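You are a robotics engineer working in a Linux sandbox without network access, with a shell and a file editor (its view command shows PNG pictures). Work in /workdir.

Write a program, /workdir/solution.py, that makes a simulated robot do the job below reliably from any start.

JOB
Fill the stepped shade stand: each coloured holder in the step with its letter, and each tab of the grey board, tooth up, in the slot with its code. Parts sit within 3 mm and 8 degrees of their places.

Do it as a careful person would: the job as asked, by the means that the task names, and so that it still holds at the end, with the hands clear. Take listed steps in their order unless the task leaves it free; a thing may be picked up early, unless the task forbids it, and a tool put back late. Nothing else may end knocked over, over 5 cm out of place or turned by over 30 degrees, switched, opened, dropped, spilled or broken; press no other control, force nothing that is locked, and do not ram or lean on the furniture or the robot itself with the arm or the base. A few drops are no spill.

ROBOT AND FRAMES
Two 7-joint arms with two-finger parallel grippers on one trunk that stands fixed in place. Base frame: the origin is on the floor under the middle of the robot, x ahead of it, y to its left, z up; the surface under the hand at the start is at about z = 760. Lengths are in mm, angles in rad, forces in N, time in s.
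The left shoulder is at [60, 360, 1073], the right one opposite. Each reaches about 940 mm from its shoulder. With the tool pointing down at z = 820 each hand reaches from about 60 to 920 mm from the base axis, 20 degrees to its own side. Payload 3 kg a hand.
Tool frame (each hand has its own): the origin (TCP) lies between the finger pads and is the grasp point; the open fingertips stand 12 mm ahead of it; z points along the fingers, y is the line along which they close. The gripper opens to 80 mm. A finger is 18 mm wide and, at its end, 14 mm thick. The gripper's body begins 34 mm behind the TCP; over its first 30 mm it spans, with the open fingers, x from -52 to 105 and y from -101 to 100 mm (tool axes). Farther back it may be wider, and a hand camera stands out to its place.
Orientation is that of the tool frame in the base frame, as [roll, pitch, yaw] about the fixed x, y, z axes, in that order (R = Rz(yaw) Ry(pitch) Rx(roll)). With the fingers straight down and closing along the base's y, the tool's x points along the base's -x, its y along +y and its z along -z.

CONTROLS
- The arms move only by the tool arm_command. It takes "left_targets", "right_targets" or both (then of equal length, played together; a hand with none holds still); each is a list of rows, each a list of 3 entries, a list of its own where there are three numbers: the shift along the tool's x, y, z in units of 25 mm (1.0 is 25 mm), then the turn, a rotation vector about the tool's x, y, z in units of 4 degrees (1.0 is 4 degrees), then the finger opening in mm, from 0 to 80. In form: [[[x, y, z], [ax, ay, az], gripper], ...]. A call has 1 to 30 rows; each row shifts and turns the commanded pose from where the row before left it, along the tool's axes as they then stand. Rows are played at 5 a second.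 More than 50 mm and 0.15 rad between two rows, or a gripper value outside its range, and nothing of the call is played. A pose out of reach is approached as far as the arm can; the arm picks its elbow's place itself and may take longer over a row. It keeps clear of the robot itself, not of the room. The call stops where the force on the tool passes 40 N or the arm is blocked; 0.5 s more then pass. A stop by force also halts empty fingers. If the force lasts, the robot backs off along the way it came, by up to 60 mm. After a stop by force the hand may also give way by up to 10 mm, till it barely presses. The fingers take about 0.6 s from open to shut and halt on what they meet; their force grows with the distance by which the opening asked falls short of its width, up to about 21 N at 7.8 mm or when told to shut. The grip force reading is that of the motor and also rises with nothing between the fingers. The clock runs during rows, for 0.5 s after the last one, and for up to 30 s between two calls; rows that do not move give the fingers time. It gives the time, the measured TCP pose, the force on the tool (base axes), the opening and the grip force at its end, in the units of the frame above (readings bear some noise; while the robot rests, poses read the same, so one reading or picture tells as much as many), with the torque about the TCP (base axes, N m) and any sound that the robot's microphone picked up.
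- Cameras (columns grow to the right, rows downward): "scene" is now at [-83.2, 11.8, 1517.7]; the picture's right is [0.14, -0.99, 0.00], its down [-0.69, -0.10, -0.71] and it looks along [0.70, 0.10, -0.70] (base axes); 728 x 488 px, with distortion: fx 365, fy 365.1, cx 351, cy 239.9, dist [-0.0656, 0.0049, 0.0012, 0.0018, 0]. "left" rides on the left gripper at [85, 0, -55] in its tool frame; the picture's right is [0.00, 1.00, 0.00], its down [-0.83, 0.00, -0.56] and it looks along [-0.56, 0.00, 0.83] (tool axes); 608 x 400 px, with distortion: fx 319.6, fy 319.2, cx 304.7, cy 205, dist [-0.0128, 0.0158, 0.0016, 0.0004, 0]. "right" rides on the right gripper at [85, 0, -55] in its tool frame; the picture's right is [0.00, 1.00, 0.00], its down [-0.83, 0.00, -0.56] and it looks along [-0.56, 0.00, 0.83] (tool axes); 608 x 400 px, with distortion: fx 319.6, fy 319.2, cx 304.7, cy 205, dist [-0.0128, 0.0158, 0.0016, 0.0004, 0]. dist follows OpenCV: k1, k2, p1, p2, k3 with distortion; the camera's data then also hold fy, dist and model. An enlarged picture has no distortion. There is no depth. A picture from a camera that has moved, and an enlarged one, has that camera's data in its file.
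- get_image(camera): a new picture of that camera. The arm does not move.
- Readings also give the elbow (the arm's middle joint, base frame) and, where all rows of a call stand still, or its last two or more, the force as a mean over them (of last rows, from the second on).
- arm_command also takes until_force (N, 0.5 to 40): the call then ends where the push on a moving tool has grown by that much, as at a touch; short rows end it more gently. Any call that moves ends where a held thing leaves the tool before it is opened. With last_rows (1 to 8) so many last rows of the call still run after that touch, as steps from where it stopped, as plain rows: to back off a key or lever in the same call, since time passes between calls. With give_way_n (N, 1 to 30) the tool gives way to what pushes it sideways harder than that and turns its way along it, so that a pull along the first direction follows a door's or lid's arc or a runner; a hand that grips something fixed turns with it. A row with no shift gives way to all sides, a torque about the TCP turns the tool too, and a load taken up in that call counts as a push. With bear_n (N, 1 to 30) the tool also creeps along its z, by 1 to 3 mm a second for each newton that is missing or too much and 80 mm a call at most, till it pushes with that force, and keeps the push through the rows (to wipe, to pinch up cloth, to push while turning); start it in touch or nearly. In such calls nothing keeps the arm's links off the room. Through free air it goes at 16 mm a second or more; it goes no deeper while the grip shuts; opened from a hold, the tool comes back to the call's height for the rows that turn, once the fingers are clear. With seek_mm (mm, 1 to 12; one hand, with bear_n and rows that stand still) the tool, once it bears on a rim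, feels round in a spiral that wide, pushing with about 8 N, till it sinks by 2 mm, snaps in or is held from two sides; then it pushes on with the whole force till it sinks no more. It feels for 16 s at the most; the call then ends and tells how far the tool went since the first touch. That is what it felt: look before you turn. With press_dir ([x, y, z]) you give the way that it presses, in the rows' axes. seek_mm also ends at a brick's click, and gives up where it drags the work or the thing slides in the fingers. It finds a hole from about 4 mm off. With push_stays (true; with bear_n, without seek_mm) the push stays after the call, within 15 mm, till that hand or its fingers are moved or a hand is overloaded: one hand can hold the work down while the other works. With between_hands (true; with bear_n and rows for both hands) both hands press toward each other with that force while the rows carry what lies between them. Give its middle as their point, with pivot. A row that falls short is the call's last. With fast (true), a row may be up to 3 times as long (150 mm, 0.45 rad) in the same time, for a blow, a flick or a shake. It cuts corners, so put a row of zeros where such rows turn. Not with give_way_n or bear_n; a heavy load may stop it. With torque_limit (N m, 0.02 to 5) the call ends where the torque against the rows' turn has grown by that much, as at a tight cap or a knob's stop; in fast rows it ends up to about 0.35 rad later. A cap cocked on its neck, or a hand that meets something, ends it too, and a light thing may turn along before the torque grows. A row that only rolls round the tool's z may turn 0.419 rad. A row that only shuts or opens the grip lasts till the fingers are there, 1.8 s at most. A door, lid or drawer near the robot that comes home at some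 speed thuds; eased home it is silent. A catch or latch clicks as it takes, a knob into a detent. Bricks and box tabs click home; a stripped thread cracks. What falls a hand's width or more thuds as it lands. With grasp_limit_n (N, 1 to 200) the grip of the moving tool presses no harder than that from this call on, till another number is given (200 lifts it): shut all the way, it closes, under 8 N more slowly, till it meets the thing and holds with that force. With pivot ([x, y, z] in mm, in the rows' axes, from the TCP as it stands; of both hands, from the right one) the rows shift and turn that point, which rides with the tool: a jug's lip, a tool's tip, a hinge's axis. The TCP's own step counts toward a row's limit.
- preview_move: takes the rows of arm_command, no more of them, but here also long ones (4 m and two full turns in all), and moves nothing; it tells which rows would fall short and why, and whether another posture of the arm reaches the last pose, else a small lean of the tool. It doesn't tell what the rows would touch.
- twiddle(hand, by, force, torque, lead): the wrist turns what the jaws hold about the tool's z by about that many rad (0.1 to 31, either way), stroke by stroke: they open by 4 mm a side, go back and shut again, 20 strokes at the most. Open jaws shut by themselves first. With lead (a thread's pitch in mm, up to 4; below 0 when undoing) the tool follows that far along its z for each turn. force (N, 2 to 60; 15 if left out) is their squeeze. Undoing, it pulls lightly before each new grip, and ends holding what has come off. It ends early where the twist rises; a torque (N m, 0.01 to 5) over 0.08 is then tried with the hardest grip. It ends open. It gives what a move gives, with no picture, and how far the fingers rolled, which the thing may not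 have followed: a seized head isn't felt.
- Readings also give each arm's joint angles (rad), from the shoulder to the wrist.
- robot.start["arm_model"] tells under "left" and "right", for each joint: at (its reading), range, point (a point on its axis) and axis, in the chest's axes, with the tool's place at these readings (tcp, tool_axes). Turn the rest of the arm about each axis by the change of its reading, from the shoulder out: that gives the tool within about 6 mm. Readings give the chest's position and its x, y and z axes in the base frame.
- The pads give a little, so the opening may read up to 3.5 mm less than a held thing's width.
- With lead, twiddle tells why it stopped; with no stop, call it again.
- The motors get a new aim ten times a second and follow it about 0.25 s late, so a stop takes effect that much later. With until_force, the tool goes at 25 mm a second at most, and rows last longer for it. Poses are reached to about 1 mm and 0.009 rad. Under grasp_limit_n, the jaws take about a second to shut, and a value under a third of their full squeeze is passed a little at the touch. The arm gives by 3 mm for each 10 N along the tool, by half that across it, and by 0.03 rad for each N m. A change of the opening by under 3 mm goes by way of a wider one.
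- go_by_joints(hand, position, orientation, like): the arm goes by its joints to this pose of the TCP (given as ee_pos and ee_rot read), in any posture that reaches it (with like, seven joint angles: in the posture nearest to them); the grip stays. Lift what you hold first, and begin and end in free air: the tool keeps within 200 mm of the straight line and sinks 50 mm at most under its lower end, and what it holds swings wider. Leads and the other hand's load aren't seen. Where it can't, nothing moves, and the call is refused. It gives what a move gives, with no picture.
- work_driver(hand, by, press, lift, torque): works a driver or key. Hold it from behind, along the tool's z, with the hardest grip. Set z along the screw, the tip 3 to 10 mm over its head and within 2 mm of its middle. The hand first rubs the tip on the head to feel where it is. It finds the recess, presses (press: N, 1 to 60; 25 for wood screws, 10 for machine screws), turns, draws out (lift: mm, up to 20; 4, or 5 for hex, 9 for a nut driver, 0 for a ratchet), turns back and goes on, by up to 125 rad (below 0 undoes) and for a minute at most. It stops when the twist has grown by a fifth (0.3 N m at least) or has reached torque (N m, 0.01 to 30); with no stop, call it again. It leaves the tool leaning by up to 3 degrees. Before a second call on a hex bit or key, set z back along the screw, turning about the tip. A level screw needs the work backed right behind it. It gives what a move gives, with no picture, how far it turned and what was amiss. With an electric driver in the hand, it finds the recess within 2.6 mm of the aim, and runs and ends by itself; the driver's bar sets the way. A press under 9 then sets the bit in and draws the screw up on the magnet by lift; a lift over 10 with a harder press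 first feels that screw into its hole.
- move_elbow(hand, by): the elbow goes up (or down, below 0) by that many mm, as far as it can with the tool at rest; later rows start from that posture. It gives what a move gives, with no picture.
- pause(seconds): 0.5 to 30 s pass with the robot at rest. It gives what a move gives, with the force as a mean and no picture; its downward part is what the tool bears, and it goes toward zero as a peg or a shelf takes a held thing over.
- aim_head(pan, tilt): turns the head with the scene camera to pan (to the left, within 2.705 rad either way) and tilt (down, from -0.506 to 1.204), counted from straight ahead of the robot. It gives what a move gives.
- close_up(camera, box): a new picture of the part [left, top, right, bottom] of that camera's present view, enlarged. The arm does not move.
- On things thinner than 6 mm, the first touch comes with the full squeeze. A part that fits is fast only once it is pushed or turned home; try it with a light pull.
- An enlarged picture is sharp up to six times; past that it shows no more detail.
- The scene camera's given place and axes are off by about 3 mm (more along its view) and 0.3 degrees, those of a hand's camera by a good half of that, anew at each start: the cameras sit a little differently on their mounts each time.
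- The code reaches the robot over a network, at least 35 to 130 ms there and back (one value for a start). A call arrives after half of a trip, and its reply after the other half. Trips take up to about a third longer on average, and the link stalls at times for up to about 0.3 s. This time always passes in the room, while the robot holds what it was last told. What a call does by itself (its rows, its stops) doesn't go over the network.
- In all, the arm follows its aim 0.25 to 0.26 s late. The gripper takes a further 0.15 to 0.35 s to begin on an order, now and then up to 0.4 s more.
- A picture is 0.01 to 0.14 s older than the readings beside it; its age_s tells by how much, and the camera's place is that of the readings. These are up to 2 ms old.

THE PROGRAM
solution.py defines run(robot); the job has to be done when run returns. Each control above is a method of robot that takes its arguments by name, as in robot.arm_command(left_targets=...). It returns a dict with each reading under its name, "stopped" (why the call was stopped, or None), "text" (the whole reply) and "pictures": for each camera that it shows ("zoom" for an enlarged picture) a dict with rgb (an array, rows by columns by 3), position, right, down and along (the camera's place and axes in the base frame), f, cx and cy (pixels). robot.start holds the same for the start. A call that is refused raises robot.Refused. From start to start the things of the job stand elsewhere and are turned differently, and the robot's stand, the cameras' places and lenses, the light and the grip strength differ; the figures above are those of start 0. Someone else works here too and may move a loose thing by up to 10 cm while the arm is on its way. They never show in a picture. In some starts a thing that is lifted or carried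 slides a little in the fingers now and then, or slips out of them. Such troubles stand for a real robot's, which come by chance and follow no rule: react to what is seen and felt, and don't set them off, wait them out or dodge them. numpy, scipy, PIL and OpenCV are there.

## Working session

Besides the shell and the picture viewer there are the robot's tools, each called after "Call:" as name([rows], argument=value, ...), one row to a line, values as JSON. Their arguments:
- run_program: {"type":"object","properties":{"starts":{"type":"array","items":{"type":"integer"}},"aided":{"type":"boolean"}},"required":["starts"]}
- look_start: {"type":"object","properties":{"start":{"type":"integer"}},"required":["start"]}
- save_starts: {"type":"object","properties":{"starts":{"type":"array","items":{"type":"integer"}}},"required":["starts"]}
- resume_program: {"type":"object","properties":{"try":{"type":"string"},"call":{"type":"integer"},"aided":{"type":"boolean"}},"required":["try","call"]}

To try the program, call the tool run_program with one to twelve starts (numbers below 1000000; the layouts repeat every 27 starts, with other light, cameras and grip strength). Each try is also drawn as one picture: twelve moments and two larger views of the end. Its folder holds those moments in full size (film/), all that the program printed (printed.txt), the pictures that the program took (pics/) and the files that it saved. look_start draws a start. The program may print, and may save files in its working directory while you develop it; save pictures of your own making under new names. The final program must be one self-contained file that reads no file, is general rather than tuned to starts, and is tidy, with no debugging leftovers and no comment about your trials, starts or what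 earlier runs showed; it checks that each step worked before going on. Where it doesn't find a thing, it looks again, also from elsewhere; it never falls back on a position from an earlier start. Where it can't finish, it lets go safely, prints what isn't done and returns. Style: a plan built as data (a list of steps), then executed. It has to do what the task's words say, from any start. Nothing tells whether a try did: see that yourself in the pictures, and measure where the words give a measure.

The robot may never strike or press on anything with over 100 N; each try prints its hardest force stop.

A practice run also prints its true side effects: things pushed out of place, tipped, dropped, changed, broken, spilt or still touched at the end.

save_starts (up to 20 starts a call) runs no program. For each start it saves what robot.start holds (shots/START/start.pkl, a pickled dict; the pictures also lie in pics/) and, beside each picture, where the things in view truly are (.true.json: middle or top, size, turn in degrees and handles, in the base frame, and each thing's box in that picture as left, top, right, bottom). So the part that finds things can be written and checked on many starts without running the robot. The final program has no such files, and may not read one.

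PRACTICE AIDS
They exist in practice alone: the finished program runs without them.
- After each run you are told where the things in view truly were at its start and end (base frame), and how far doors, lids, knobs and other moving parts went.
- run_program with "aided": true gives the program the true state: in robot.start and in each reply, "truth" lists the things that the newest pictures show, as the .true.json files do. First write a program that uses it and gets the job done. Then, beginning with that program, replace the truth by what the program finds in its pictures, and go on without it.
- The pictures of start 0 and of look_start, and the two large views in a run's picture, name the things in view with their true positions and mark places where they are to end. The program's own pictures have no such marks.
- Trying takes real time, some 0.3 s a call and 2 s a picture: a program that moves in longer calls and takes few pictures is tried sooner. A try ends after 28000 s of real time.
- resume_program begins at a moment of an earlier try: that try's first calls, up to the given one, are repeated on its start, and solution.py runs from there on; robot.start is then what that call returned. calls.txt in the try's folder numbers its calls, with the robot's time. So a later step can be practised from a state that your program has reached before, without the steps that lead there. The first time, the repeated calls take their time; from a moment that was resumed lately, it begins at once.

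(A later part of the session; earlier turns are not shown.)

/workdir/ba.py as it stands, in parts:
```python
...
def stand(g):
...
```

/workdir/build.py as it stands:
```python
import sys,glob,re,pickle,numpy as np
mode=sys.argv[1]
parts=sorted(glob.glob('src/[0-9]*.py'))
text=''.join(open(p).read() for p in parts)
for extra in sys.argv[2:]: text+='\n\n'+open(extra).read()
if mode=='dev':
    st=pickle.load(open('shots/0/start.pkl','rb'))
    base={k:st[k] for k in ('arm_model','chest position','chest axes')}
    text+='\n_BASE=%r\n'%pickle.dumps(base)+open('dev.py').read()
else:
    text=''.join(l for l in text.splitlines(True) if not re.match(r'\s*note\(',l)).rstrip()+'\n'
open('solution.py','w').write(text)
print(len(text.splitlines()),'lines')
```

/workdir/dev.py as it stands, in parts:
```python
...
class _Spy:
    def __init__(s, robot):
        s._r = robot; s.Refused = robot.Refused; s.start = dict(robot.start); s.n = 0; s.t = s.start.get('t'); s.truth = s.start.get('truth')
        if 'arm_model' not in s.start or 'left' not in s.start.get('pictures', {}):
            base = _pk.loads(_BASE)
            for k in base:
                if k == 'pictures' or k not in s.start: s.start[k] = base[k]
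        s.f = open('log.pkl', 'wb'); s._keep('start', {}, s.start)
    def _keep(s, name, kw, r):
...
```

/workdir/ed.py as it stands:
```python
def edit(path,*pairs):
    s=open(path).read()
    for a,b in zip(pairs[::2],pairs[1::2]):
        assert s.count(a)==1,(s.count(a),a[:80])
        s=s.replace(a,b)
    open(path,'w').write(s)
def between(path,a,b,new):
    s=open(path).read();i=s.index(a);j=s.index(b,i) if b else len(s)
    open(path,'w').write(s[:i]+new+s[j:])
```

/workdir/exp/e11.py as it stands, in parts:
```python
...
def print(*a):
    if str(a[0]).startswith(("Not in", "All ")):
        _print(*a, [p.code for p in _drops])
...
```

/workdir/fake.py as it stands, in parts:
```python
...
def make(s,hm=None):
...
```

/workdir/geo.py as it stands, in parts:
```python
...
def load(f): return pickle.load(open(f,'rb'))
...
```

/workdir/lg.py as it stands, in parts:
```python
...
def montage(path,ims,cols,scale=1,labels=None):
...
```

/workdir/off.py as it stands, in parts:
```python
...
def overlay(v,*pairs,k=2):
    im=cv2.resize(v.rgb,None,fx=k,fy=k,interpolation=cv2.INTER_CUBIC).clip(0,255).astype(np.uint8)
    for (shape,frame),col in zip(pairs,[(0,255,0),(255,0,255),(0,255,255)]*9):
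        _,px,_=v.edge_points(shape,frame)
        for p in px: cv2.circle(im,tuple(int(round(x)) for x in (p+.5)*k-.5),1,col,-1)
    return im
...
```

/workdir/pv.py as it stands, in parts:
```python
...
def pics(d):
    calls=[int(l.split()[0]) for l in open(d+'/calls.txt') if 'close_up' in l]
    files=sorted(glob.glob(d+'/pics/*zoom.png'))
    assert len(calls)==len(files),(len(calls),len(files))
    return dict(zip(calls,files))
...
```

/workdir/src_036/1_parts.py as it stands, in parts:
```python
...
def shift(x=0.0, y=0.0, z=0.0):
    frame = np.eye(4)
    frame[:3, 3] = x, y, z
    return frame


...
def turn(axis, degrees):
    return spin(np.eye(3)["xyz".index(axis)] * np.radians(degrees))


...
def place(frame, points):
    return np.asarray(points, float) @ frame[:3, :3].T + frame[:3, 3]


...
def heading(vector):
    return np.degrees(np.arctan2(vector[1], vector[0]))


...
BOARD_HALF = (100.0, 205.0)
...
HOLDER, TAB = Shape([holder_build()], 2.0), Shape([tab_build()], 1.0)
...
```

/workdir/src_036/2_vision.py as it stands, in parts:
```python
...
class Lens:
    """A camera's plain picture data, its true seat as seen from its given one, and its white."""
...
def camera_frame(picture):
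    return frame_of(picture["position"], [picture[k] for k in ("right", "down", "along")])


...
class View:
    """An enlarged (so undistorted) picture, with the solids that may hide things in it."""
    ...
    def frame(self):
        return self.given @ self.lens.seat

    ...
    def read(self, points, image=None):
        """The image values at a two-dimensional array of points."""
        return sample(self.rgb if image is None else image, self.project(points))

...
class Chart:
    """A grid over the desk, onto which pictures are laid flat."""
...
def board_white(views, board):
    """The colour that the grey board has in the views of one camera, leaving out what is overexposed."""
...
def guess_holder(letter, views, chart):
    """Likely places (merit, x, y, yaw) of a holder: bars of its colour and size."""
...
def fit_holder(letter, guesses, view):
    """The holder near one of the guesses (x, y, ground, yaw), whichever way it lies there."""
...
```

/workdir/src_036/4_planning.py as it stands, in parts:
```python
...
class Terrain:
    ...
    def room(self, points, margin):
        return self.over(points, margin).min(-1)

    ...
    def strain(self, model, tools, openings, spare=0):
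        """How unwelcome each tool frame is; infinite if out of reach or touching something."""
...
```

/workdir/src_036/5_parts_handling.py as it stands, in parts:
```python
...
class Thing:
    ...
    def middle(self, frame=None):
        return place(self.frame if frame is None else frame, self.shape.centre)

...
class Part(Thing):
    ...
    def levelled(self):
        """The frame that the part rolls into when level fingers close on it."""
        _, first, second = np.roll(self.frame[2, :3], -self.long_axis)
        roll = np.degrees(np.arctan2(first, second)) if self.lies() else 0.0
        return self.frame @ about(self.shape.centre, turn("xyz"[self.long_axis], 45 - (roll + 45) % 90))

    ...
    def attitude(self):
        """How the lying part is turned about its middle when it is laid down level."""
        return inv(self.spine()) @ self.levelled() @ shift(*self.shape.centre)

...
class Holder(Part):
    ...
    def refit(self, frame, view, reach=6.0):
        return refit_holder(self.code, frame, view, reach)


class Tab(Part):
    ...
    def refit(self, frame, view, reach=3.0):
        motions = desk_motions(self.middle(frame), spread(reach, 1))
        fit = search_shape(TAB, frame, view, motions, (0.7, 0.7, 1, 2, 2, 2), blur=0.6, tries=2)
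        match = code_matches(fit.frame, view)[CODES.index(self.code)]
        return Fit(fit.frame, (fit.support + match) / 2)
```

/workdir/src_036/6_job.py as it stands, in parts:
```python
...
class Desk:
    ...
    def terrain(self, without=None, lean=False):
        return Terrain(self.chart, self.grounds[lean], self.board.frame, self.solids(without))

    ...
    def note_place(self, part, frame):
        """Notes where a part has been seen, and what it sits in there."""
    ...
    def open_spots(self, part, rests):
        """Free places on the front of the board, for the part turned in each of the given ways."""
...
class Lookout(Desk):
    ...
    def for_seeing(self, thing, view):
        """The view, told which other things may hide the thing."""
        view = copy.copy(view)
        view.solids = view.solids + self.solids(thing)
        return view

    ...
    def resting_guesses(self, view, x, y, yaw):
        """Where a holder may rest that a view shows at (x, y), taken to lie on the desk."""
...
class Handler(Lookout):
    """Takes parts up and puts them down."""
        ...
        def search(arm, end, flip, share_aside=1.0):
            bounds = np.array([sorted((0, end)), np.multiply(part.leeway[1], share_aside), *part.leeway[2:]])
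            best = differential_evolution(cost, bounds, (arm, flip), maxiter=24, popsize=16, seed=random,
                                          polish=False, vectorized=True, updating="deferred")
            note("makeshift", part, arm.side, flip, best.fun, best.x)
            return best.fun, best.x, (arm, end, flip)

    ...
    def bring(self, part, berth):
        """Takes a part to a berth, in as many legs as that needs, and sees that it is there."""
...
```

View /workdir/v/a.png

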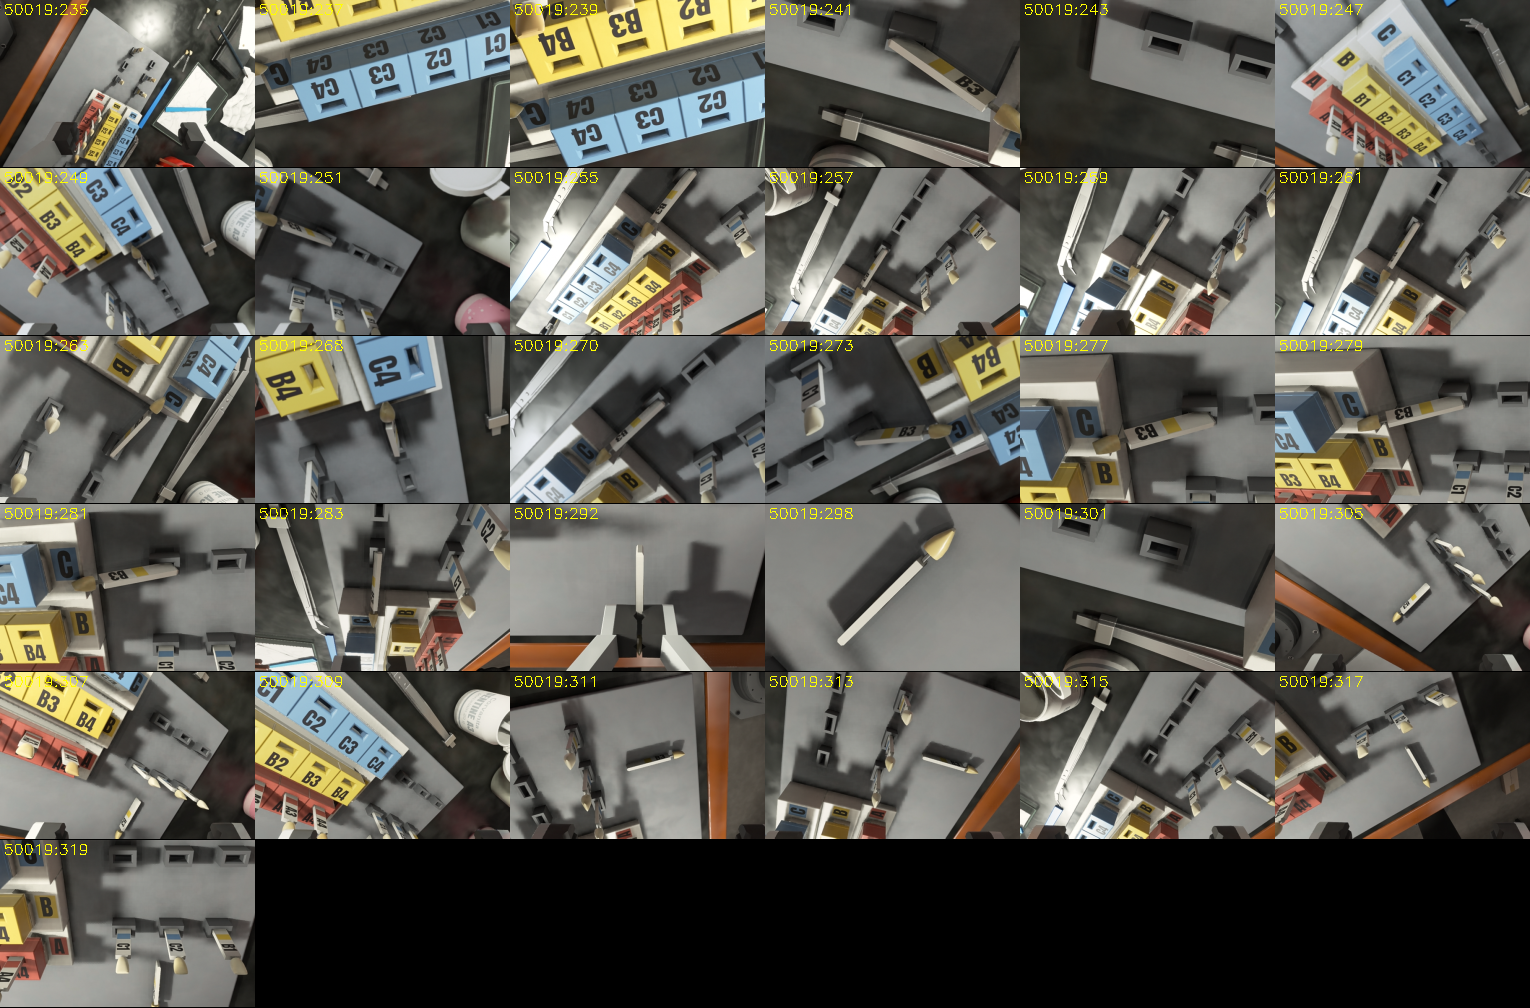

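```bash
cd /workdir && sed -n '1,/def case/p' t75.py; python3 - <<'E'
import pickle,glob,re
out=[]
for p in sorted(glob.glob('exp/snap_*.pkl')):
    S=pickle.load(open(p,'rb'));n=p[9:-4]
    out.append(f"{n}:L{int(re.search(r'start(\d+)',n).group(1))%27}:{S['board'][0,3]:.0f},{S['board'][1,3]:.0f}")
print(' '.join(out))
E
sed -n '/^def code_matches/,/^$/p' src/2_vision.py
```

```text
exec(open('fake.py').read().split("if __name__=='__main__':")[0])
class Sim(Job):
    def carry(self,part,leg):
        self.log.append(('' if part is self.subject else part.code+':')+show([leg])+('m' if leg.grip.slack is not Grip._field_defaults['slack'] else ''))
        part.frame,part.berth=leg.berth.frame,leg.berth
        if leg.berth.depth==0: part.berth=None
        self.busy_arm=leg.arm
    def drag_out(self,part,goal):
        for slide in self.slides(part,goal):
            cost,arm,tool=min(self.drag_tools(part,slide),key=lambda w:w[0])
            if cost<TOUCHING: part.frame=slide@part.frame;self.log.append('drag');return True
        return False
Job=Sim
def case(seed):
020_start171:L9:640,-40 020_start198:L9:640,-40 021_start225:L9:640,-40 021_start252:L9:640,-40 022_start306_145:L9:640,-40 034_start1089_261:L9:640,-40 034_start1089_326:L9:640,-40 034_start1089_378:L9:640,-40 034_start1203_312:L15:740,60 034_start1203_336:L15:740,60 034_start1203_356:L15:740,60
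def code_matches(frame, view):
    """How well a tab's print and colour band agree with each of the codes."""
    side = 1 if facing(view, frame, tab_face(1, TAB_CODE_Z, 15)) > 0 else -1
    wide = tab_face(side, TAB_CODE_Z, 17)._replace(height=13)
    dark = -view.read(place(frame, face_points(wide))).mean(2)
    band = tab_face(side, np.mean(TAB_BAND), 4)._replace(height=6)
    colour = np.median(view.read(place(frame, face_points(band))).reshape(-1, 3), 0)
    hue_cost = dict(zip(LETTERS, np.minimum(colour_letter_costs(colour, view.lens.white) / 100, 0.3)))
    return np.array([
        cv2.matchTemplate(dark, cv2.GaussianBlur(TAB_INK[code], (0, 0), 1.2),
                          cv2.TM_CCOEFF_NORMED).max() - hue_cost[code[0]] for code in CODES])
```

```bash
cd /workdir && sed -n '1,/__main__/p' fake.py | cut -c1-260; sed -n '/def case/,$p' t75.py | cut -c1-260; sed -n '/^def facing/,/^$/p' src/2_vision.py
```

```text
# kinematic stand-in for planner tests
exec(open('off.py').read())
import os
def note(*a):
    if VERB and a[0]!="map": print('    ',' '.join(str(np.round(np.asarray(x,float),1).tolist()) if isinstance(x,(np.ndarray,float,np.floating)) else str(x) for x in a))
VERB=False
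class FR:
    Refused=KeyError
def truth(s):
    T={}
    for c in ('scene','left','right'):
        for t in json.load(open(f'shots/{s}/pics/000_{c}.true.json'))['things']: T[(t['name'],str(t.get('centre')))]=t
    return list(T.values())
def make(s,hm=None):
    r=FR();r.start=pickle.load(open(f'shots/{s}/start.pkl','rb'));T=truth(s)
    j=Job(r);B=j.board.frame=j.stand.frame=true_board({'truth':T});j.chart=Chart(place(B,(60,0,0)),400,620,1.0)
    x,y,_=np.moveaxis(place(inv(B),j.chart.at(760)),-1,0);g=np.zeros(x.shape,np.float32)
    for cx,cy,rr,h in [(48,-353,41,245),(156,-271,52,140),(167,-122,26,66),(147,-155,24,100),(171,-163,9,115),(258,-41,60,70)]: g[np.hypot(x-cx,y-cy)<rr]=h
    j.grounds=[g+760]*2
    if hm!='ideal':
        F=sorted(glob.glob('exp/scan_*'));Bs,S=pickle.load(open(F[s%len(F) if hm is None else int(hm)],'rb'))
        class V: pass
        for q in S:
            v=V();v.frame=B@inv(Bs)@q['frame'];j.scans.append((v,q['cloud'][norm(q['cloud'],axis=1)<FARTHEST]))
        j.draw_map()
    for l,(x,z) in zip('ABC',STEPS): j.homes[j.holders[l]]=Berth(j.stand,shift(x,0,z),6.)
    for c,f in zip('C3 A1 B4 B2 C4 A2 A3 C2 B1 C1 A4 B3'.split(),j.sockets): j.note_place(j.tabs[c],f.frame)
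    j.H=[t for t in T if t['name']=='tab holder']
    return j
def show(legs):
    o=''
    for a,g,b in legs:
        ln=np.degrees(np.arcsin(g.frame[1,2] if g.width!=9.6 else g.frame[0,2]));o+=(a.side[0] if g.width!=9.6 else a.side[0].upper())+(f'{ln:+.0f}' if abs(ln)>1 else '')+(f'@{g.frame[1,3]:.0f}' if abs(g.frame[1,3])>1 else '')
    return o
if __name__=='__main__':
def case(seed):
    rng=np.random.default_rng(seed);s=int(rng.integers(27));j=make(s);j.log=[];B=j.board.frame
    for h in j.holders.values(): j.note_place(h,j.homes[h].frame)
    order=[l+d for l in 'ABC' for d in rng.permutation(list('1234'))];k=int(rng.integers(12))
    for c in order[:k]: j.note_place(j.tabs[c],j.homes[j.tabs[c]].frame)
    t=j.subject=j.tabs[order[k]];a,b=t.frame[:2,3],j.homes[t].frame[:2,3];t.frame=t.berth=None;T=j.terrain()
    while True:
        xy=a+(b-a)*rng.random()+rng.normal(size=2)*30;g=766 if (abs(place(inv(B),(*xy,0))[:2])<BOARD_HALF).all() else 760
        f=shift(*xy,g+TAB_REST)@turn('z',rng.random()*360)@turn('y',90-TAB_SLANT)@shift(*-TAB.centre)
        if T.room(place(f,TAB.skin),1)>-1.5: break
    t.frame=f
    return s,j,t,order,k
if __name__=='__main__':
  for seed in range(*map(int,sys.argv[1:3])):
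    s,j,t,order,k=case(seed);t0=time.time();where=place(inv(j.board.frame),t.middle()).round(),round(heading(t.frame[:,2]))
    try: j.bring(t,j.homes[t]);res='ok'
    except Trouble as e: res='FAIL'
    print(seed,'layout',s,t.code,k,*where,res,j.log,round(time.time()-t0),flush=True)
def facing(view, frame, face):
    """The cosine of the angle at which the camera sees a face."""
    ray = view.eye - place(frame, face.middle)
    return frame[:3, :3] @ np.cross(face.right, face.up) @ ray / norm(ray)
```

```bash
cd /workdir && cat > t91.py <<'E'
exec(open('t75.py').read().split("def case")[0])
VERB=True
j=make(18);j.log=[];B=j.board.frame
A,Bh,C=j.holders.values()
def at(x,y,z,yaw,roll=0): return shift(x,y,z)@turn('z',yaw+90)@turn('y',roll)@shift(*-HOLDER.centre)
Bh.frame=at(594,254,778,-116);C.frame=at(847,-322,772,-56);A.frame=at(644,60,778,-82,-90);j.subject=A
print(A.frame[:3,0])
T=j.terrain(A)
frames,_,taking,leaving,dislike,_=map(np.array,zip(*A.grips))
for arm in j.arms:
    s=T.strain(arm.model,A.levelled()@frames,taking);print(arm.side,np.isfinite(s).sum(),[(frames[k][1,3].round(),np.degrees(np.arcsin(frames[k][1,2])).round()) for k in np.flatnonzero(np.isfinite(s))][:12])
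print([(b.local[:3,3].round().tolist()) for b in j.open_spots(A,[A.attitude()])])
t0=time.time()
try: j.bring(A,j.homes[A]);res='ok'
except Trouble as e: res='FAIL'
print(res,j.log,time.time()-t0)
E
python3 t91.py 2>&1 | sed 's/np.float64//g' | cut -c1-400 | head -40
```

```text
[0. 0. 1.]
left 0 []
right 0 []
[[-58.0, 0.0, 12.0], [-82.0, -0.0, 12.0], [-40.0, -135.0, 12.0], [-44.0, -127.0, 12.0], [-60.0, -127.0, 12.0], [-64.0, -135.0, 12.0], [-60.0, -143.0, 12.0], [-44.0, -143.0, 12.0], [-40.0, 135.0, 12.0], [-60.0, 143.0, 12.0], [-64.0, 135.0, 12.0], [-44.0, 127.0, 12.0]]
     makeshift holder A left -90 16.6 [-0.2, -0.3, 4.9, -8.9, 16.6, -10.8]
     makeshift holder A left 90 20.0 [-0.2, -0.0, 5.0, -6.1, -35.8, -12.8]
     makeshift holder A left -90 3.2 [1.0, -1.7, 1.9, 0.3, 6.4, -0.5]
     makeshift holder A left 90 4.4 [1.0, 0.6, 3.8, 0.4, -17.1, 2.7]
     makeshift holder A right -90 50.0 [-0.1, 0.1, 4.9, -0.4, 33.9, -4.3]
     makeshift holder A right 90 12.2 [-0.0, 0.0, 4.9, -5.2, -15.5, -10.2]
     makeshift holder A right -90 10.2 [0.7, -0.9, 4.9, -9.9, 24.2, -8.4]
     makeshift holder A right 90 3.5 [1.0, 0.8, 3.8, -0.0, 1.0, 1.6]
ok ['l+6@45m', 'l@20', 'l@37'] 25.95897603034973
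```

```bash
cd /workdir && cat > pj.py <<'E'
import pv,json
def own_views(d,calls,white=None):
    P=pv.pics(d);out={}
    for c in calls:
        m=json.load(open(P[c][:-4]+'.json'));m['rgb']=cv2.imread(P[c])[:,:,::-1].copy()
        L=Lens(m)
        if white is not None: L.white=white
        out[c]=View(m,L,camera_frame(m))
    return out
E
cat > t92.py <<'E'
exec(open('t91.py').read().split("print(A.frame")[0]);exec(open('pj.py').read())
true=A.frame
V=own_views('runs/040_start50022',[111,115,118,121]);w=board_white([V[111]],B)
ims=[]
for c in (115,118,121):
    v=V[c];v.lens.white=w;spot=np.array([660,60,778.])
    closer=guess_holder('A',[v],Chart(spot,130,130,3.0));v=j.for_seeing(A,v)
    fit=fit_holder('A',j.resting_guesses(v,*closer[0][1:]),v)
    print(c,round(fit.support,2),A.middle(fit.frame),'x',fit.frame[:3,0],'z',fit.frame[:3,2], 'true refit',A.refit(true,v).support,A.middle(A.refit(true,v).frame))
    ims.append(overlay(v,(HOLDER,fit.frame),k=1))
lg.montage('v/a.png',ims,3,0.8,['']*3)
E
python3 t92.py 2>&1 | tail; sed -n '/^def holder_print/,/^def code_matches/p;/^def refit_holder/,/^def code_matches/p' src/2_vision.py | head -90
```

```text
     rests [0.53, 0.5, 0.49, 0.4, 0.39, 0.37] 24
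115 0.54 [646.5   60.66 775.93] x [-0.  0.  1.] z [-0.99 -0.13 -0.  ] true refit 0.5317810518494263 [646.42  60.8  776.13]
     rests [0.64, 0.54, 0.45, 0.44, 0.41, 0.41] 48
118 0.64 [642.44  60.21 775.99] x [-0.  0.  1.] z [-0.99 -0.14 -0.  ] true refit 0.6440835029604923 [642.46  60.27 776.1 ]
     rests [0.56, 0.44, 0.36, 0.34, 0.33, 0.33] 48
121 0.56 [644.31  63.39 774.95] x [ 0.01 -0.01  1.  ] z [-0.99 -0.14  0.01] true refit 0.5609814519920046 [644.39  63.25 775.2 ]
def refit_holder(letter, frame, view, reach=6.0):
    """The holder near a frame; the support counts its edges and its print alike."""
    motions = desk_motions(place(frame, HOLDER.centre), spread(reach, 1.5), spread(reach, 3), (-4, 0, 4))
    fit = search_shape(HOLDER, frame, view, motions, HOLDER_DOUBT, blur=1.0, tries=2)
    return Fit(fit.frame, (fit.support + print_match(letter, fit.frame, view)) / 2)


def fit_holder(letter, guesses, view):
    """The holder near one of the guesses (x, y, ground, yaw), whichever way it lies there."""
    fits = []
    for (roll, height), (x, y, ground, yaw), flip in itertools.product(HOLDER_RESTS, guesses, (0, 180)):
        frame = shift(x, y, ground + height) @ turn("z", yaw + flip) @ turn("y", roll)
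        fits.append(refit_holder(letter, frame @ shift(*-HOLDER.centre), view, reach=12))
        if fits[-1].support > 0.8:
            break
    fits.sort(key=lambda fit: -fit.support)
    note("rests", [round(float(f.support), 2) for f in fits[:6]], len(fits))
    for fit in fits[:3]:
        for pitch in (0, -7, 7):
            fits.append(refit_holder(letter, fit.frame @ about(HOLDER.centre, turn("x", pitch)), view, reach=4.5))
    return max(fits, key=lambda fit: fit.support)


def refit_level(shape, frame, view, reach):
    """The shape near a frame, given that it can only have slid and turned on the level."""
    unmoved = fit_shape(shape, frame, [view], (0.7, 0.7, 0.1, 0.02, 0.02, 0.03), reaches=(1.5, 1.0, 0.72))
    motions = desk_motions(place(frame, shape.centre), spread(reach, 1.5), spread(reach / 2, 1.5))
    moved = search_shape(shape, frame, view, motions, (2, 2, 0.1, 0.02, 0.02, 1), tries=2)
    return moved if moved.support > unmoved.support + 0.04 else unmoved


def find_level(shape, frame, view):
    """The shape within a hand's breadth of a frame, on the same level."""
    motions = desk_motions(place(frame, shape.centre), spread(108, 6), spread(40, 5))
    rough = search_shape(shape, frame, view, motions, (6, 6, 0.1, 0.02, 0.02, 4), blur=3.0, tries=6)
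    return max((refit_level(shape, start, view, 7.5) for start in (frame, rough.frame)), key=lambda fit: fit.support)


# ---------------------------------------------------------------------------- finding a fallen tab

BAND_TINTS = {"A": (0.8, -0.35, -0.45), "B": (0.5, 0.3, -0.8), "C": (-0.72, 0.05, 0.68)}
BAND_MIDDLE = np.array([-TAB_HALF[0], 0, np.mean(TAB_BAND)])
TAB_TURNS = np.array([turn("z", yaw) @ turn("y", 90 - pitch) @ turn("z", roll) @ shift(*-BAND_MIDDLE)
                      for pitch in (0, 25, -25, 50, 70, 90) for roll in spread(90, 30)
                      for yaw in range(0, 360, 10) if pitch < 90 or roll == 0])
CODE_FACE = tab_face(-1, TAB_CODE_Z, 15)._replace(height=9)
CODE_SPOTS = face_points(CODE_FACE)[1::3, 1::3].reshape(-1, 3)
BAND_SPOTS = np.array([BAND_MIDDLE + (0, y, z + dz) for z in (0, -7.5, 7.5) for y in (-3, 0, 3) for dz in (-2, 0, 2)])
CODE_INK = {code: cv2.GaussianBlur(printed(CODE_FACE, [(code, 0, 0)], 8.6), (0, 0), 1.8)[1::3, 1::3].ravel()
            for code in CODES}
ANY_CODE = np.linalg.qr(np.c_[np.ones(len(CODE_SPOTS)), CODE_SPOTS[:, 1:], np.mean(list(CODE_INK.values()), 0)])[0]


def tint(view, letter):
    """How strongly each pixel leans toward the colour that goes with a letter, from 0 to 1."""
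    white = np.float32(view.lens.white / view.lens.white.mean())
    hue = np.log(cv2.GaussianBlur(view.rgb, (0, 0), 1) / white + 15)
    hue -= hue.mean(2, keepdims=True)
    toward = hue @ np.float32(BAND_TINTS[letter])
    return np.clip((toward - 2 * np.sqrt(abs((hue ** 2).sum(2) - toward ** 2))) / 0.15, 0, 1)


class LabelFinder:
    """Looks in a view for a tab's label: its code, and the coloured band on grey next to that."""

    def __init__(self, code, view, spot):
        self.code, self.view, self.distance = code, view, norm(spot - view.eye)
        self.dark = -cv2.GaussianBlur(view.rgb.mean(2), (0, 0), 0.3 * view.pixels_per_mm(spot))
        self.tint = tint(view, code[0])

    def matches(self, frames):
        """How well the view shows the label for each frame of the tab; 1 is best.

        Half of the score is for what sets the code apart from any other code.
        """
        rays = self.view.eye - frames[:, :3, 3]
        tints = self.view.read(place_all(frames, BAND_SPOTS), self.tint).reshape(len(frames), 3, -1).mean(2)
        score = 0.6 * (np.minimum((tints[:, 0] - tints[:, 1:].max(1)) / 0.6, 1) - 1)
        score -= -(frames[:, :3, 0] * rays).sum(1) < 0.35 * norm(rays, axis=1)
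        dark = self.view.read(place_all(frames, CODE_SPOTS), self.dark)
        for common in (ANY_CODE[:, :3], ANY_CODE):
            seen, ink = (shades - shades @ common @ common.T for shades in (dark, CODE_INK[self.code]))
            score += 0.5 * seen @ ink / (norm(ink) * (norm(seen, axis=1) + 10))
        return score

    def bands(self, count=14):
        """Points that may be the band: coloured, with no colour on two opposite sides."""
        scale = self.view.focal / self.distance
        tints, angles = cv2.GaussianBlur(self.tint, (0, 0), 1.2 * scale), np.arange(8) * np.pi / 8
        merit = tints - np.min([np.maximum(np.roll(tints, step, (0, 1)), np.roll(tints, -step, (0, 1)))
```

```bash
cd /workdir && cat > t93.py <<'E'
# fallen holders: can the planner bring them home?
exec(open('t75.py').read().split("def case")[0])
def at(x,y,z,yaw,roll=0): return shift(x,y,z)@turn('z',yaw+90)@turn('y',roll)@shift(*-HOLDER.centre)
def case(seed):
    rng=np.random.default_rng(seed);s=int(rng.integers(27));j=make(s);j.log=[];B=j.board.frame
    hs=list(j.holders.values());k=int(rng.integers(3));H=[j.H[i%len(j.H)] for i in rng.permutation(3)]
    for h,t in zip(hs,H): h.frame=at(*t['centre'],t['yaw'])
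    for h in hs[:k]: j.note_place(h,j.homes[h].frame)
    t=j.subject=hs[k];a,b=t.frame[:2,3],j.homes[t].frame[:2,3];t.frame=t.berth=None;T=j.terrain()
    roll=int(rng.choice([90,-90,180,90,-90]))
    while True:
        xy=a+(b-a)*rng.random()+rng.normal(size=2)*25;g=766 if (abs(place(inv(B),(*xy,0))[:2])<BOARD_HALF).all() else 760
        f=at(*xy,g+12,rng.random()*360,roll)
        if T.room(place(f,HOLDER.skin),1)>-1.5 and xy[0]>B[0,3]-135: break
    t.frame=f
    return s,j,t,roll
if __name__=='__main__':
  for seed in eval(sys.argv[1]):
    s,j,t,roll=case(seed);t0=time.time();where=place(inv(j.board.frame),t.middle()).round(),round(heading(t.frame[:,1]))
    try: j.bring(t,j.homes[t]);res='ok'
    except Trouble as e: res='FAIL'
    print(seed,'L',s,j.board.frame[:2,3].round(),t.code,roll,*where,res,' '.join(j.log),round(time.time()-t0),flush=True)
E
export OMP_NUM_THREADS=1 OPENBLAS_NUM_THREADS=1
nohup python3 t93.py "range(0,25)" > f1.txt 2>&1 &
nohup python3 t93.py "range(25,50)" > f2.txt 2>&1 &
python3 - <<'E'
from ed import edit
edit('dev.py',"        s.f = open('log.pkl'","        s.start['pictures'] = {k: s.start.get('pictures', {}).get(k) or robot.get_image(camera=k)['pictures'][k] for k in ('scene', 'left', 'right')}\n        if 'left_ee_pos' not in s.start: s.start = {**robot.pause(seconds=0.5), **s.start}\n        s.f = open('log.pkl'")
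E
cat > exp/e12.py <<'E'
PLAN = PLAN[:9]
_old = Handler.legs_to
_saved = []
def _legs_to(job, part, goal, **k):
    if not _saved:
        _saved.append(1)
        import pickle
        fr=lambda p:(p.frame,'home' if p.berth is not None and p.berth is job.homes[p] else job.sockets.index(p.berth) if p.berth in job.sockets else None)
        pickle.dump(dict(start=job.robot.start,board=job.board.frame,stand=job.stand.frame,mid=job.chart.xy.mean((0,1)),scans=[(v.frame,c) for v,c in job.scans],
          lens={a.side:(a.lens.seat,a.lens.white) for a in job.arms},parts={p.name:fr(p) for p in job.parts},steps={l:job.homes[h].local for l,h in job.holders.items()}),open('snap.pkl','wb'))
    return _old(job, part, goal, **k)
Handler.legs_to = _legs_to
ATTEMPTS = 1
E
python3 build.py dev exp/e12.py
```

```text
2443 lines
```

Call:
resume_program(try="040_start50022", call=120, aided=true)

```text
start 50022: the program ran to its end; ended at 594 s after 163 calls; force stops 0; side effects: none; picture: runs/041_start50022/film.png
truly, at the start (base frame, mm): sample tab middle [698.0, 202.0, 794.0], turned -90.0 degrees; sample tab middle [750.0, 236.0, 794.0], turned -90.0 degrees; sample tab middle [698.0, -48.0, 794.0], turned -90.0 degrees; sample tab middle [750.0, -82.0, 794.0], turned -90.0 degrees; tab holder middle [607.0, 70.0, 778.0], turned -45.0 degrees; sample tab middle [698.0, -116.0, 794.0], turned -90.0 degrees; sample tab middle [750.0, 168.0, 794.0], turned -90.0 degrees; sample tab middle [750.0, -116.0, 794.0], turned -90.0 degrees; sample tab middle [698.0, 236.0, 794.0], turned -90.0 degrees; tab holder middle [594.0, 254.0, 778.0], turned -116.0 degrees; sample tab middle [750.0, -48.0, 794.0], turned -90.0 degrees; sample tab middle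 [698.0, -82.0, 794.0], turned -90.0 degrees; sample tab middle [698.0, 168.0, 794.0], turned -90.0 degrees; sample tab middle [750.0, 202.0, 794.0], turned -90.0 degrees; tab holder middle [847.0, -322.0, 772.0], turned -56.0 degrees; lamp head middle [773.0, 490.0, 1257.0], turned to -0.0 degrees (shut 0.0, open 35.0)
truly, at the end (base frame, mm): sample tab middle [698.0, 202.0, 794.0], turned -90.0 degrees; sample tab middle [750.0, 236.0, 794.0], turned -90.0 degrees; tab holder middle [620.0, 59.0, 778.0], turned 90.0 degrees; sample tab middle [698.0, -116.0, 794.0], turned -90.0 degrees; sample tab middle [698.0, 236.0, 794.0], turned -90.0 degrees; tab holder middle [594.0, 254.0, 778.0], turned -116.0 degrees; tab holder middle [847.0, -322.0, 772.0], turned -56.0 degrees; shade board middle [690.0, 60.0, 769.0], turned -90.0 degrees; shade stand middle [722.0, 60.0, 785.0], turned -90.0 degrees; blue spatula middle [814.0, 165.0, 762.0], turned 87.0 degrees; orange lid middle [847.0, -213.0, 889.0], turned -90.0 degrees; plaster tub middle [847.0, -208.0, 825.0], turned -90.0 degrees; blue spatula middle [908.0, 195.0, 771.0], turned 26.0 degrees; pink flask middle [738.0, -293.0, 866.0], turned -90.0 degrees; paper tissue middle [895.0, 208.0, 768.0]; shade tab middle [814.0, 290.0, 762.0], turned -12.0 degrees
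truly, parts that move: lamp head turns from 0 (shut) to 35 (open) degrees: -0 at the start, -0 to -0 on the way, -0 at the end; powder jar lid turns from 0 (shut) to 170 (open) degrees: 128 at the start, 128 to 128 on the way, 128 at the end; lamp button slides from 0 (shut) to 3 (open) mm: -0 at the start, -0 to -0 on the way, -0 at the end; tweezers slide lock slides from 0 (shut) to 80 (open) mm: 0 at the start, 0 to 0 on the way, 0 at the end
seat holder A: holder A does not stay in its place
Not in place: holder A, holder B, holder C, tab A1, tab A2, tab A3, tab A4, tab B1, tab B2, tab B3, tab B4, tab C1, tab C2, tab C3, tab C4
```

```bash
cd /workdir && python3 build.py final; cp runs/041_start50022/snap.pkl exp/snap_041.pkl; sed -n '/STEP find holder A/,$p' runs/041_start50022/notes.txt | grep -v "watch\|rests\|way up\|settled\|both\|holder [BC]" | sed 's/ t[0-9.]*\]/]/; s/holder A//' | cut -c1-130 | head -48; cat f1.txt f2.txt | cut -c1-100
```

```text
2353 lines
[95] STEP find 
[95] guess  [641.09, 56.71, 778.0]
[97] search  0.59 [646.93, 62.54, 771.94] [6.38, -96.46, 6.03]
[99] search  0.68 [643.97, 59.86, 778.29] [6.15, -89.69, 6.04]
[101] search  0.66 [643.79, 60.48, 777.93] [6.35, -89.42, 6.44]
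[108] STEP seat 
[108] makeshift  left -90 11.98 [-0.02, -0.39, 4.97, 1.7, -3.94, -9.5]
[108] makeshift  left 90 15.43 [-0.08, 1.43, 4.94, -5.06, -24.6, -10.5]
[108] makeshift  left -90 3.73 [0.98, -0.95, 4.84, -0.92, -2.13, 0.09]
[108] makeshift  left 90 4.23 [0.87, 3.05, 2.24, 0.12, -23.07, 0.97]
[108] makeshift  right -90 16.01 [-0.06, -1.15, 4.89, 6.53, 39.13, -13.29]
[108] makeshift  right 90 7.27 [-0.13, 0.29, 4.99, -1.64, -22.25, -9.3]
[108] makeshift  right -90 3.38 [0.96, -0.18, 1.44, 0.16, 22.75, 0.17]
[108] makeshift  right 90 3.51 [1.0, 0.17, 4.13, -0.86, 0.01, 0.18]
[108] leg  right [12.98, 41.43, 12.0] [-0.92, 0.39, -0.0] 24.0 [-82.0, 0.0, 12.0]
[108] detour [169.22, 152.36]
[108] detour [169.22, 152.36, 157.36]
[110] hover  0.4 [-0.12, -0.45, -0.12] [0.11, -0.75, 0.19]
[114] gripped  23.6 0.6 0.21 [0.2, 0.2, -0.2]
[117] held  23.6 0.98 [-0.05, 0.03, 0.31] [0.47, -0.6, -0.01]
[119] entered False [0.11, -0.12, 1.26] [0.7, -1.0, -1.0] 23.6
[123] inspect  0.73 [0.21, -1.09, -0.02] [-0.13, -0.39, 0.53]
[123] leg  left [9.0, -37.0, 12.0] [-1.0, 0.0, -0.0] 24.0 [-40.0, -135.0, 50.0]
[126] hover  0.4 [-0.29, -0.38, -0.63] [-0.23, -0.19, -0.82]
[128] inspect  0.73 [0.01, -0.27, -0.25] [-0.2, 0.55, -0.52]
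[128] leg  left [9.0, -37.0, 12.0] [-1.0, 0.0, -0.0] 24.0 [-40.0, -135.0, 50.0]
[130] hover  0.37 [-0.52, -0.16, 0.4] [-0.05, -0.48, 0.31]
[132] inspect  0.73 [-0.03, -0.12, -0.26] [-0.03, -0.01, -0.21]
[132] leg  left [9.0, -37.0, 12.0] [-1.0, 0.0, -0.0] 24.0 [-40.0, -135.0, 50.0]
[134] hover  0.37 [-0.24, 0.22, -0.18] [-0.0, -0.63, -0.22]
[136] inspect  0.73 [-0.11, 0.77, 0.12] [-0.16, -0.01, -0.34]
[136] leg  left [9.0, -37.0, 12.0] [-1.0, 0.0, -0.0] 24.0 [-40.0, -135.0, 50.0]
[138] hover  0.38 [-0.29, -0.85, -0.06] [0.15, -0.66, 0.12]
[140] inspect  0.73 [0.07, -0.67, 0.11] [0.24, -0.05, 0.35]
[140] leg  left [9.0, -37.0, 12.0] [-1.0, 0.0, -0.0] 24.0 [-40.0, -135.0, 50.0]
[142] hover  0.38 [-0.23, -0.22, -0.16] [-0.08, -0.49, -0.19]
[144] inspect  0.73 [0.23, 0.43, -0.34] [-0.12, 0.04, -0.12]
[144] leg  left [9.0, -37.0, 12.0] [-1.0, 0.0, -0.0] 24.0 [-40.0, -135.0, 50.0]
[146] hover  0.38 [-0.55, -0.52, 0.2] [0.02, -0.73, -0.07]
[148] inspect  0.73 [-0.38, -0.5, 0.37] [0.05, 0.04, -0.02]
[148] leg  left [9.0, -37.0, 12.0] [-1.0, 0.0, -0.0] 24.0 [-40.0, -135.0, 50.0]
[150] hover  0.37 [-0.08, -0.28, 0.27] [0.0, -0.66, 0.58]
[152] inspect  0.73 [0.2, 0.35, 0.17] [-0.16, 0.06, -0.31]
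[152] leg  left [9.0, -37.0, 12.0] [-1.0, 0.0, -0.0] 24.0 [-40.0, -135.0, 50.0]
[154] hover  0.37 [-0.64, -0.11, -0.45] [0.11, -0.77, 0.25]
[156] inspect  0.73 [0.03, -0.25, 0.05] [0.11, -0.03, 0.37]
[156] leg  left [9.0, -37.0, 12.0] [-1.0, 0.0, -0.0] 24.0 [-40.0, -135.0, 50.0]
[158] hover  0.38 [-0.63, -0.11, -0.56] [0.02, -0.85, -0.09]
0 L 22 [690.  10.] B -90 [ -97. -132.   12.] -72 ok l@-37 r@-20 7
1 L 12 [690. -40.] B 90 [ 38. 173.  12.] 91 ok l-15@37 l@20 7
2 L 22 [690.  10.] A 180 [-70. -38.  12.] -107 ok l+15@-20 r@-37 6
3 L 21 [690.  60.] A 90 [ -60. -189.   12.] -39 ok l@-37 r@-20 6
4 L 19 [640. -40.] C -90 [-91. 146.  12.] 145 ok r@-20 r@-20 8
5 L 18 [690.  60.] C 180 [-81. 189.  12.] 143 ok l@37 l@37 7
6 L 12 [690. -40.] B -90 [ 58. 299.   6.] -24 ok l@-37 r@-20 7
7 L 25 [640.  10.] B 180 [ -51. -257.    6.] -178 ok l-15@37 l@20 5
8 L 19 [640. -40.] A 90 [-81. -10.  12.] -22 ok l@-20 r@-20 5
9 L 11 [690.  60.] C 90 [  13. -257.    6.] -64 ok r+15 r+15@-20 7
10 L 20 [740. -90.] C 90 [ -31. -127.   12.] 68 ok r+45@-37 r+15 6
11 L 3 [640.  10.] A 90 [-55. 154.  12.] -47 ok r@-37 r@-20 5
12 L 16 [740. 110.] A 90 [-42. 109.  12.] 61 ok l+15 l@-20 5
13 L 24 [740. 110.] C -90 [-79. 178.  12.] 167 ok l@20 l@20 6
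14 L 4 [690. -40.] C 90 [-16. 128.  12.] -87 ok l-14@47m l@-20 r@-20 26
15 L 25 [640.  10.] C -90 [-52. 103.  12.] 158 ok r@20 l@37 7
16 L 14 [740. 110.] B 90 [ 88. 192.  12.] 135 ok l-43@49m l@37 l@20 14
17 L 20 [740. -90.] C 180 [-40.  -3.  12.] -90 ok drag r-5m l@-37 r@-37 89
18 L 24 [740. 110.] B -90 [-69.  -7.  12.] 45 ok r@-20 l@-20 7
19 L 15 [740.  60.] B -90 [-65. 158.  12.] -6 ok l@20 l@37 6
20 L 24 [740. 110.] A -90 [ -66. -195.   12.] -161 ok l@20 l@37 5
21 L 8 [640. -90.] C 90 [125.  59.   6.] 94 ok r+18@32m r@-20 r@-20 26
22 L 20 [740. -90.] B -90 [-59.   0.  12.] 115 ok r@20 l-30@37 4
23 L 0 [640. 110.] C -90 [-52. 133.  12.] -107 ok r-15@37 l@20 6
24 L 10 [640. 110.] A 180 [-43. -81.  12.] 87 ok l-15 l-15@37 4
25 L 13 [690.  60.] A -90 [ 53. 266.   6.] -150 ok l@-37 r@-20 5
26 L 23 [740.  60.] B -90 [ 34. 240.   6.] 2 ok l-8@37m l@20 l@20 26
27 L 0 [640. 110.] C -90 [-95.  -4.  12.] -71 ok r@20 l@37 7
28 L 17 [740. 110.] C -90 [  46. -247.    6.] 159 ok r-10@24m r@20 l@37 25
29 L 25 [640.  10.] A -90 [ -25. -202.   12.] 104 ok r+13@-25m r@-20 r@-20 21
30 L 2 [690.  10.] A -90 [ -61. -125.   12.] -90 ok l+15@-37 r@-20 5
31 L 14 [740. 110.] C 180 [ -32. -182.   12.] 128 ok r-45@37 l@37 6
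32 L 23 [740.  60.] A 180 [ -67. -110.   12.] -66 ok l@-37 r@-37 5
33 L 23 [740.  60.] B -90 [ -57. -164.   12.] 92 ok r+15@-37 r+15@-37 7
34 L 1 [640. -40.] A 90 [-82. -22.  12.] 46 ok l@-20 r@-37 7
35 L 2 [690.  10.] B -90 [-75.  45.  12.] -140 ok l@20 l@20 5
36 L 10 [640. 110.] A 180 [ -62. -161.   12.] -102 ok l-30@37 l@20 5
37 L 4 [690. -40.] C -90 [ -15. -200.   12.] 125 ok r+7@-40m l@-37 r@-20 26
38 L 6 [690.  10.] B -90 [ 18. 287.   6.] -36 ok l@-37 r@-20 8
39 L 26 [690.  10.] B 90 [ 31. 259.   6.] -145 ok l@-20 r@-20 8
40 L 15 [740.  60.] C 180 [-81.  49.  12.] -163 ok l@37 l-15@20 7
41 L 17 [740. 110.] C 90 [-52. 193.  12.] 101 ok l@20 l@20 7
42 L 2 [690.  10.] C 180 [-26. 161.  12.] -98 ok l+23@-46m l@37 l@37 31
43 L 13 [690.  60.] B 180 [ 34. 276.   6.] 122 ok l@37 l@37 8
44 L 18 [690.  60.] A 90 [-56. 116.  12.] 164 ok r@20 l@20 6
45 L 24 [740. 110.] B 180 [ -74. -204.   12.] -33 ok l@-37 l@-37 8
46 L 13 [690.  60.] C 180 [-60. -51.  12.] -84 ok l@-37 r+15@-20 7
47 L 2 [690.  10.] C 180 [-68. 182.  12.] -108 ok l+30@-37 r@-37 9
48 L 3 [640.  10.] B 90 [-29. 171.  12.] 86 ok l-30@37 l@20 7
49 L 1 [640. -40.] B 90 [-92. 103.  12.] -168 ok r@20 l@20 8
```

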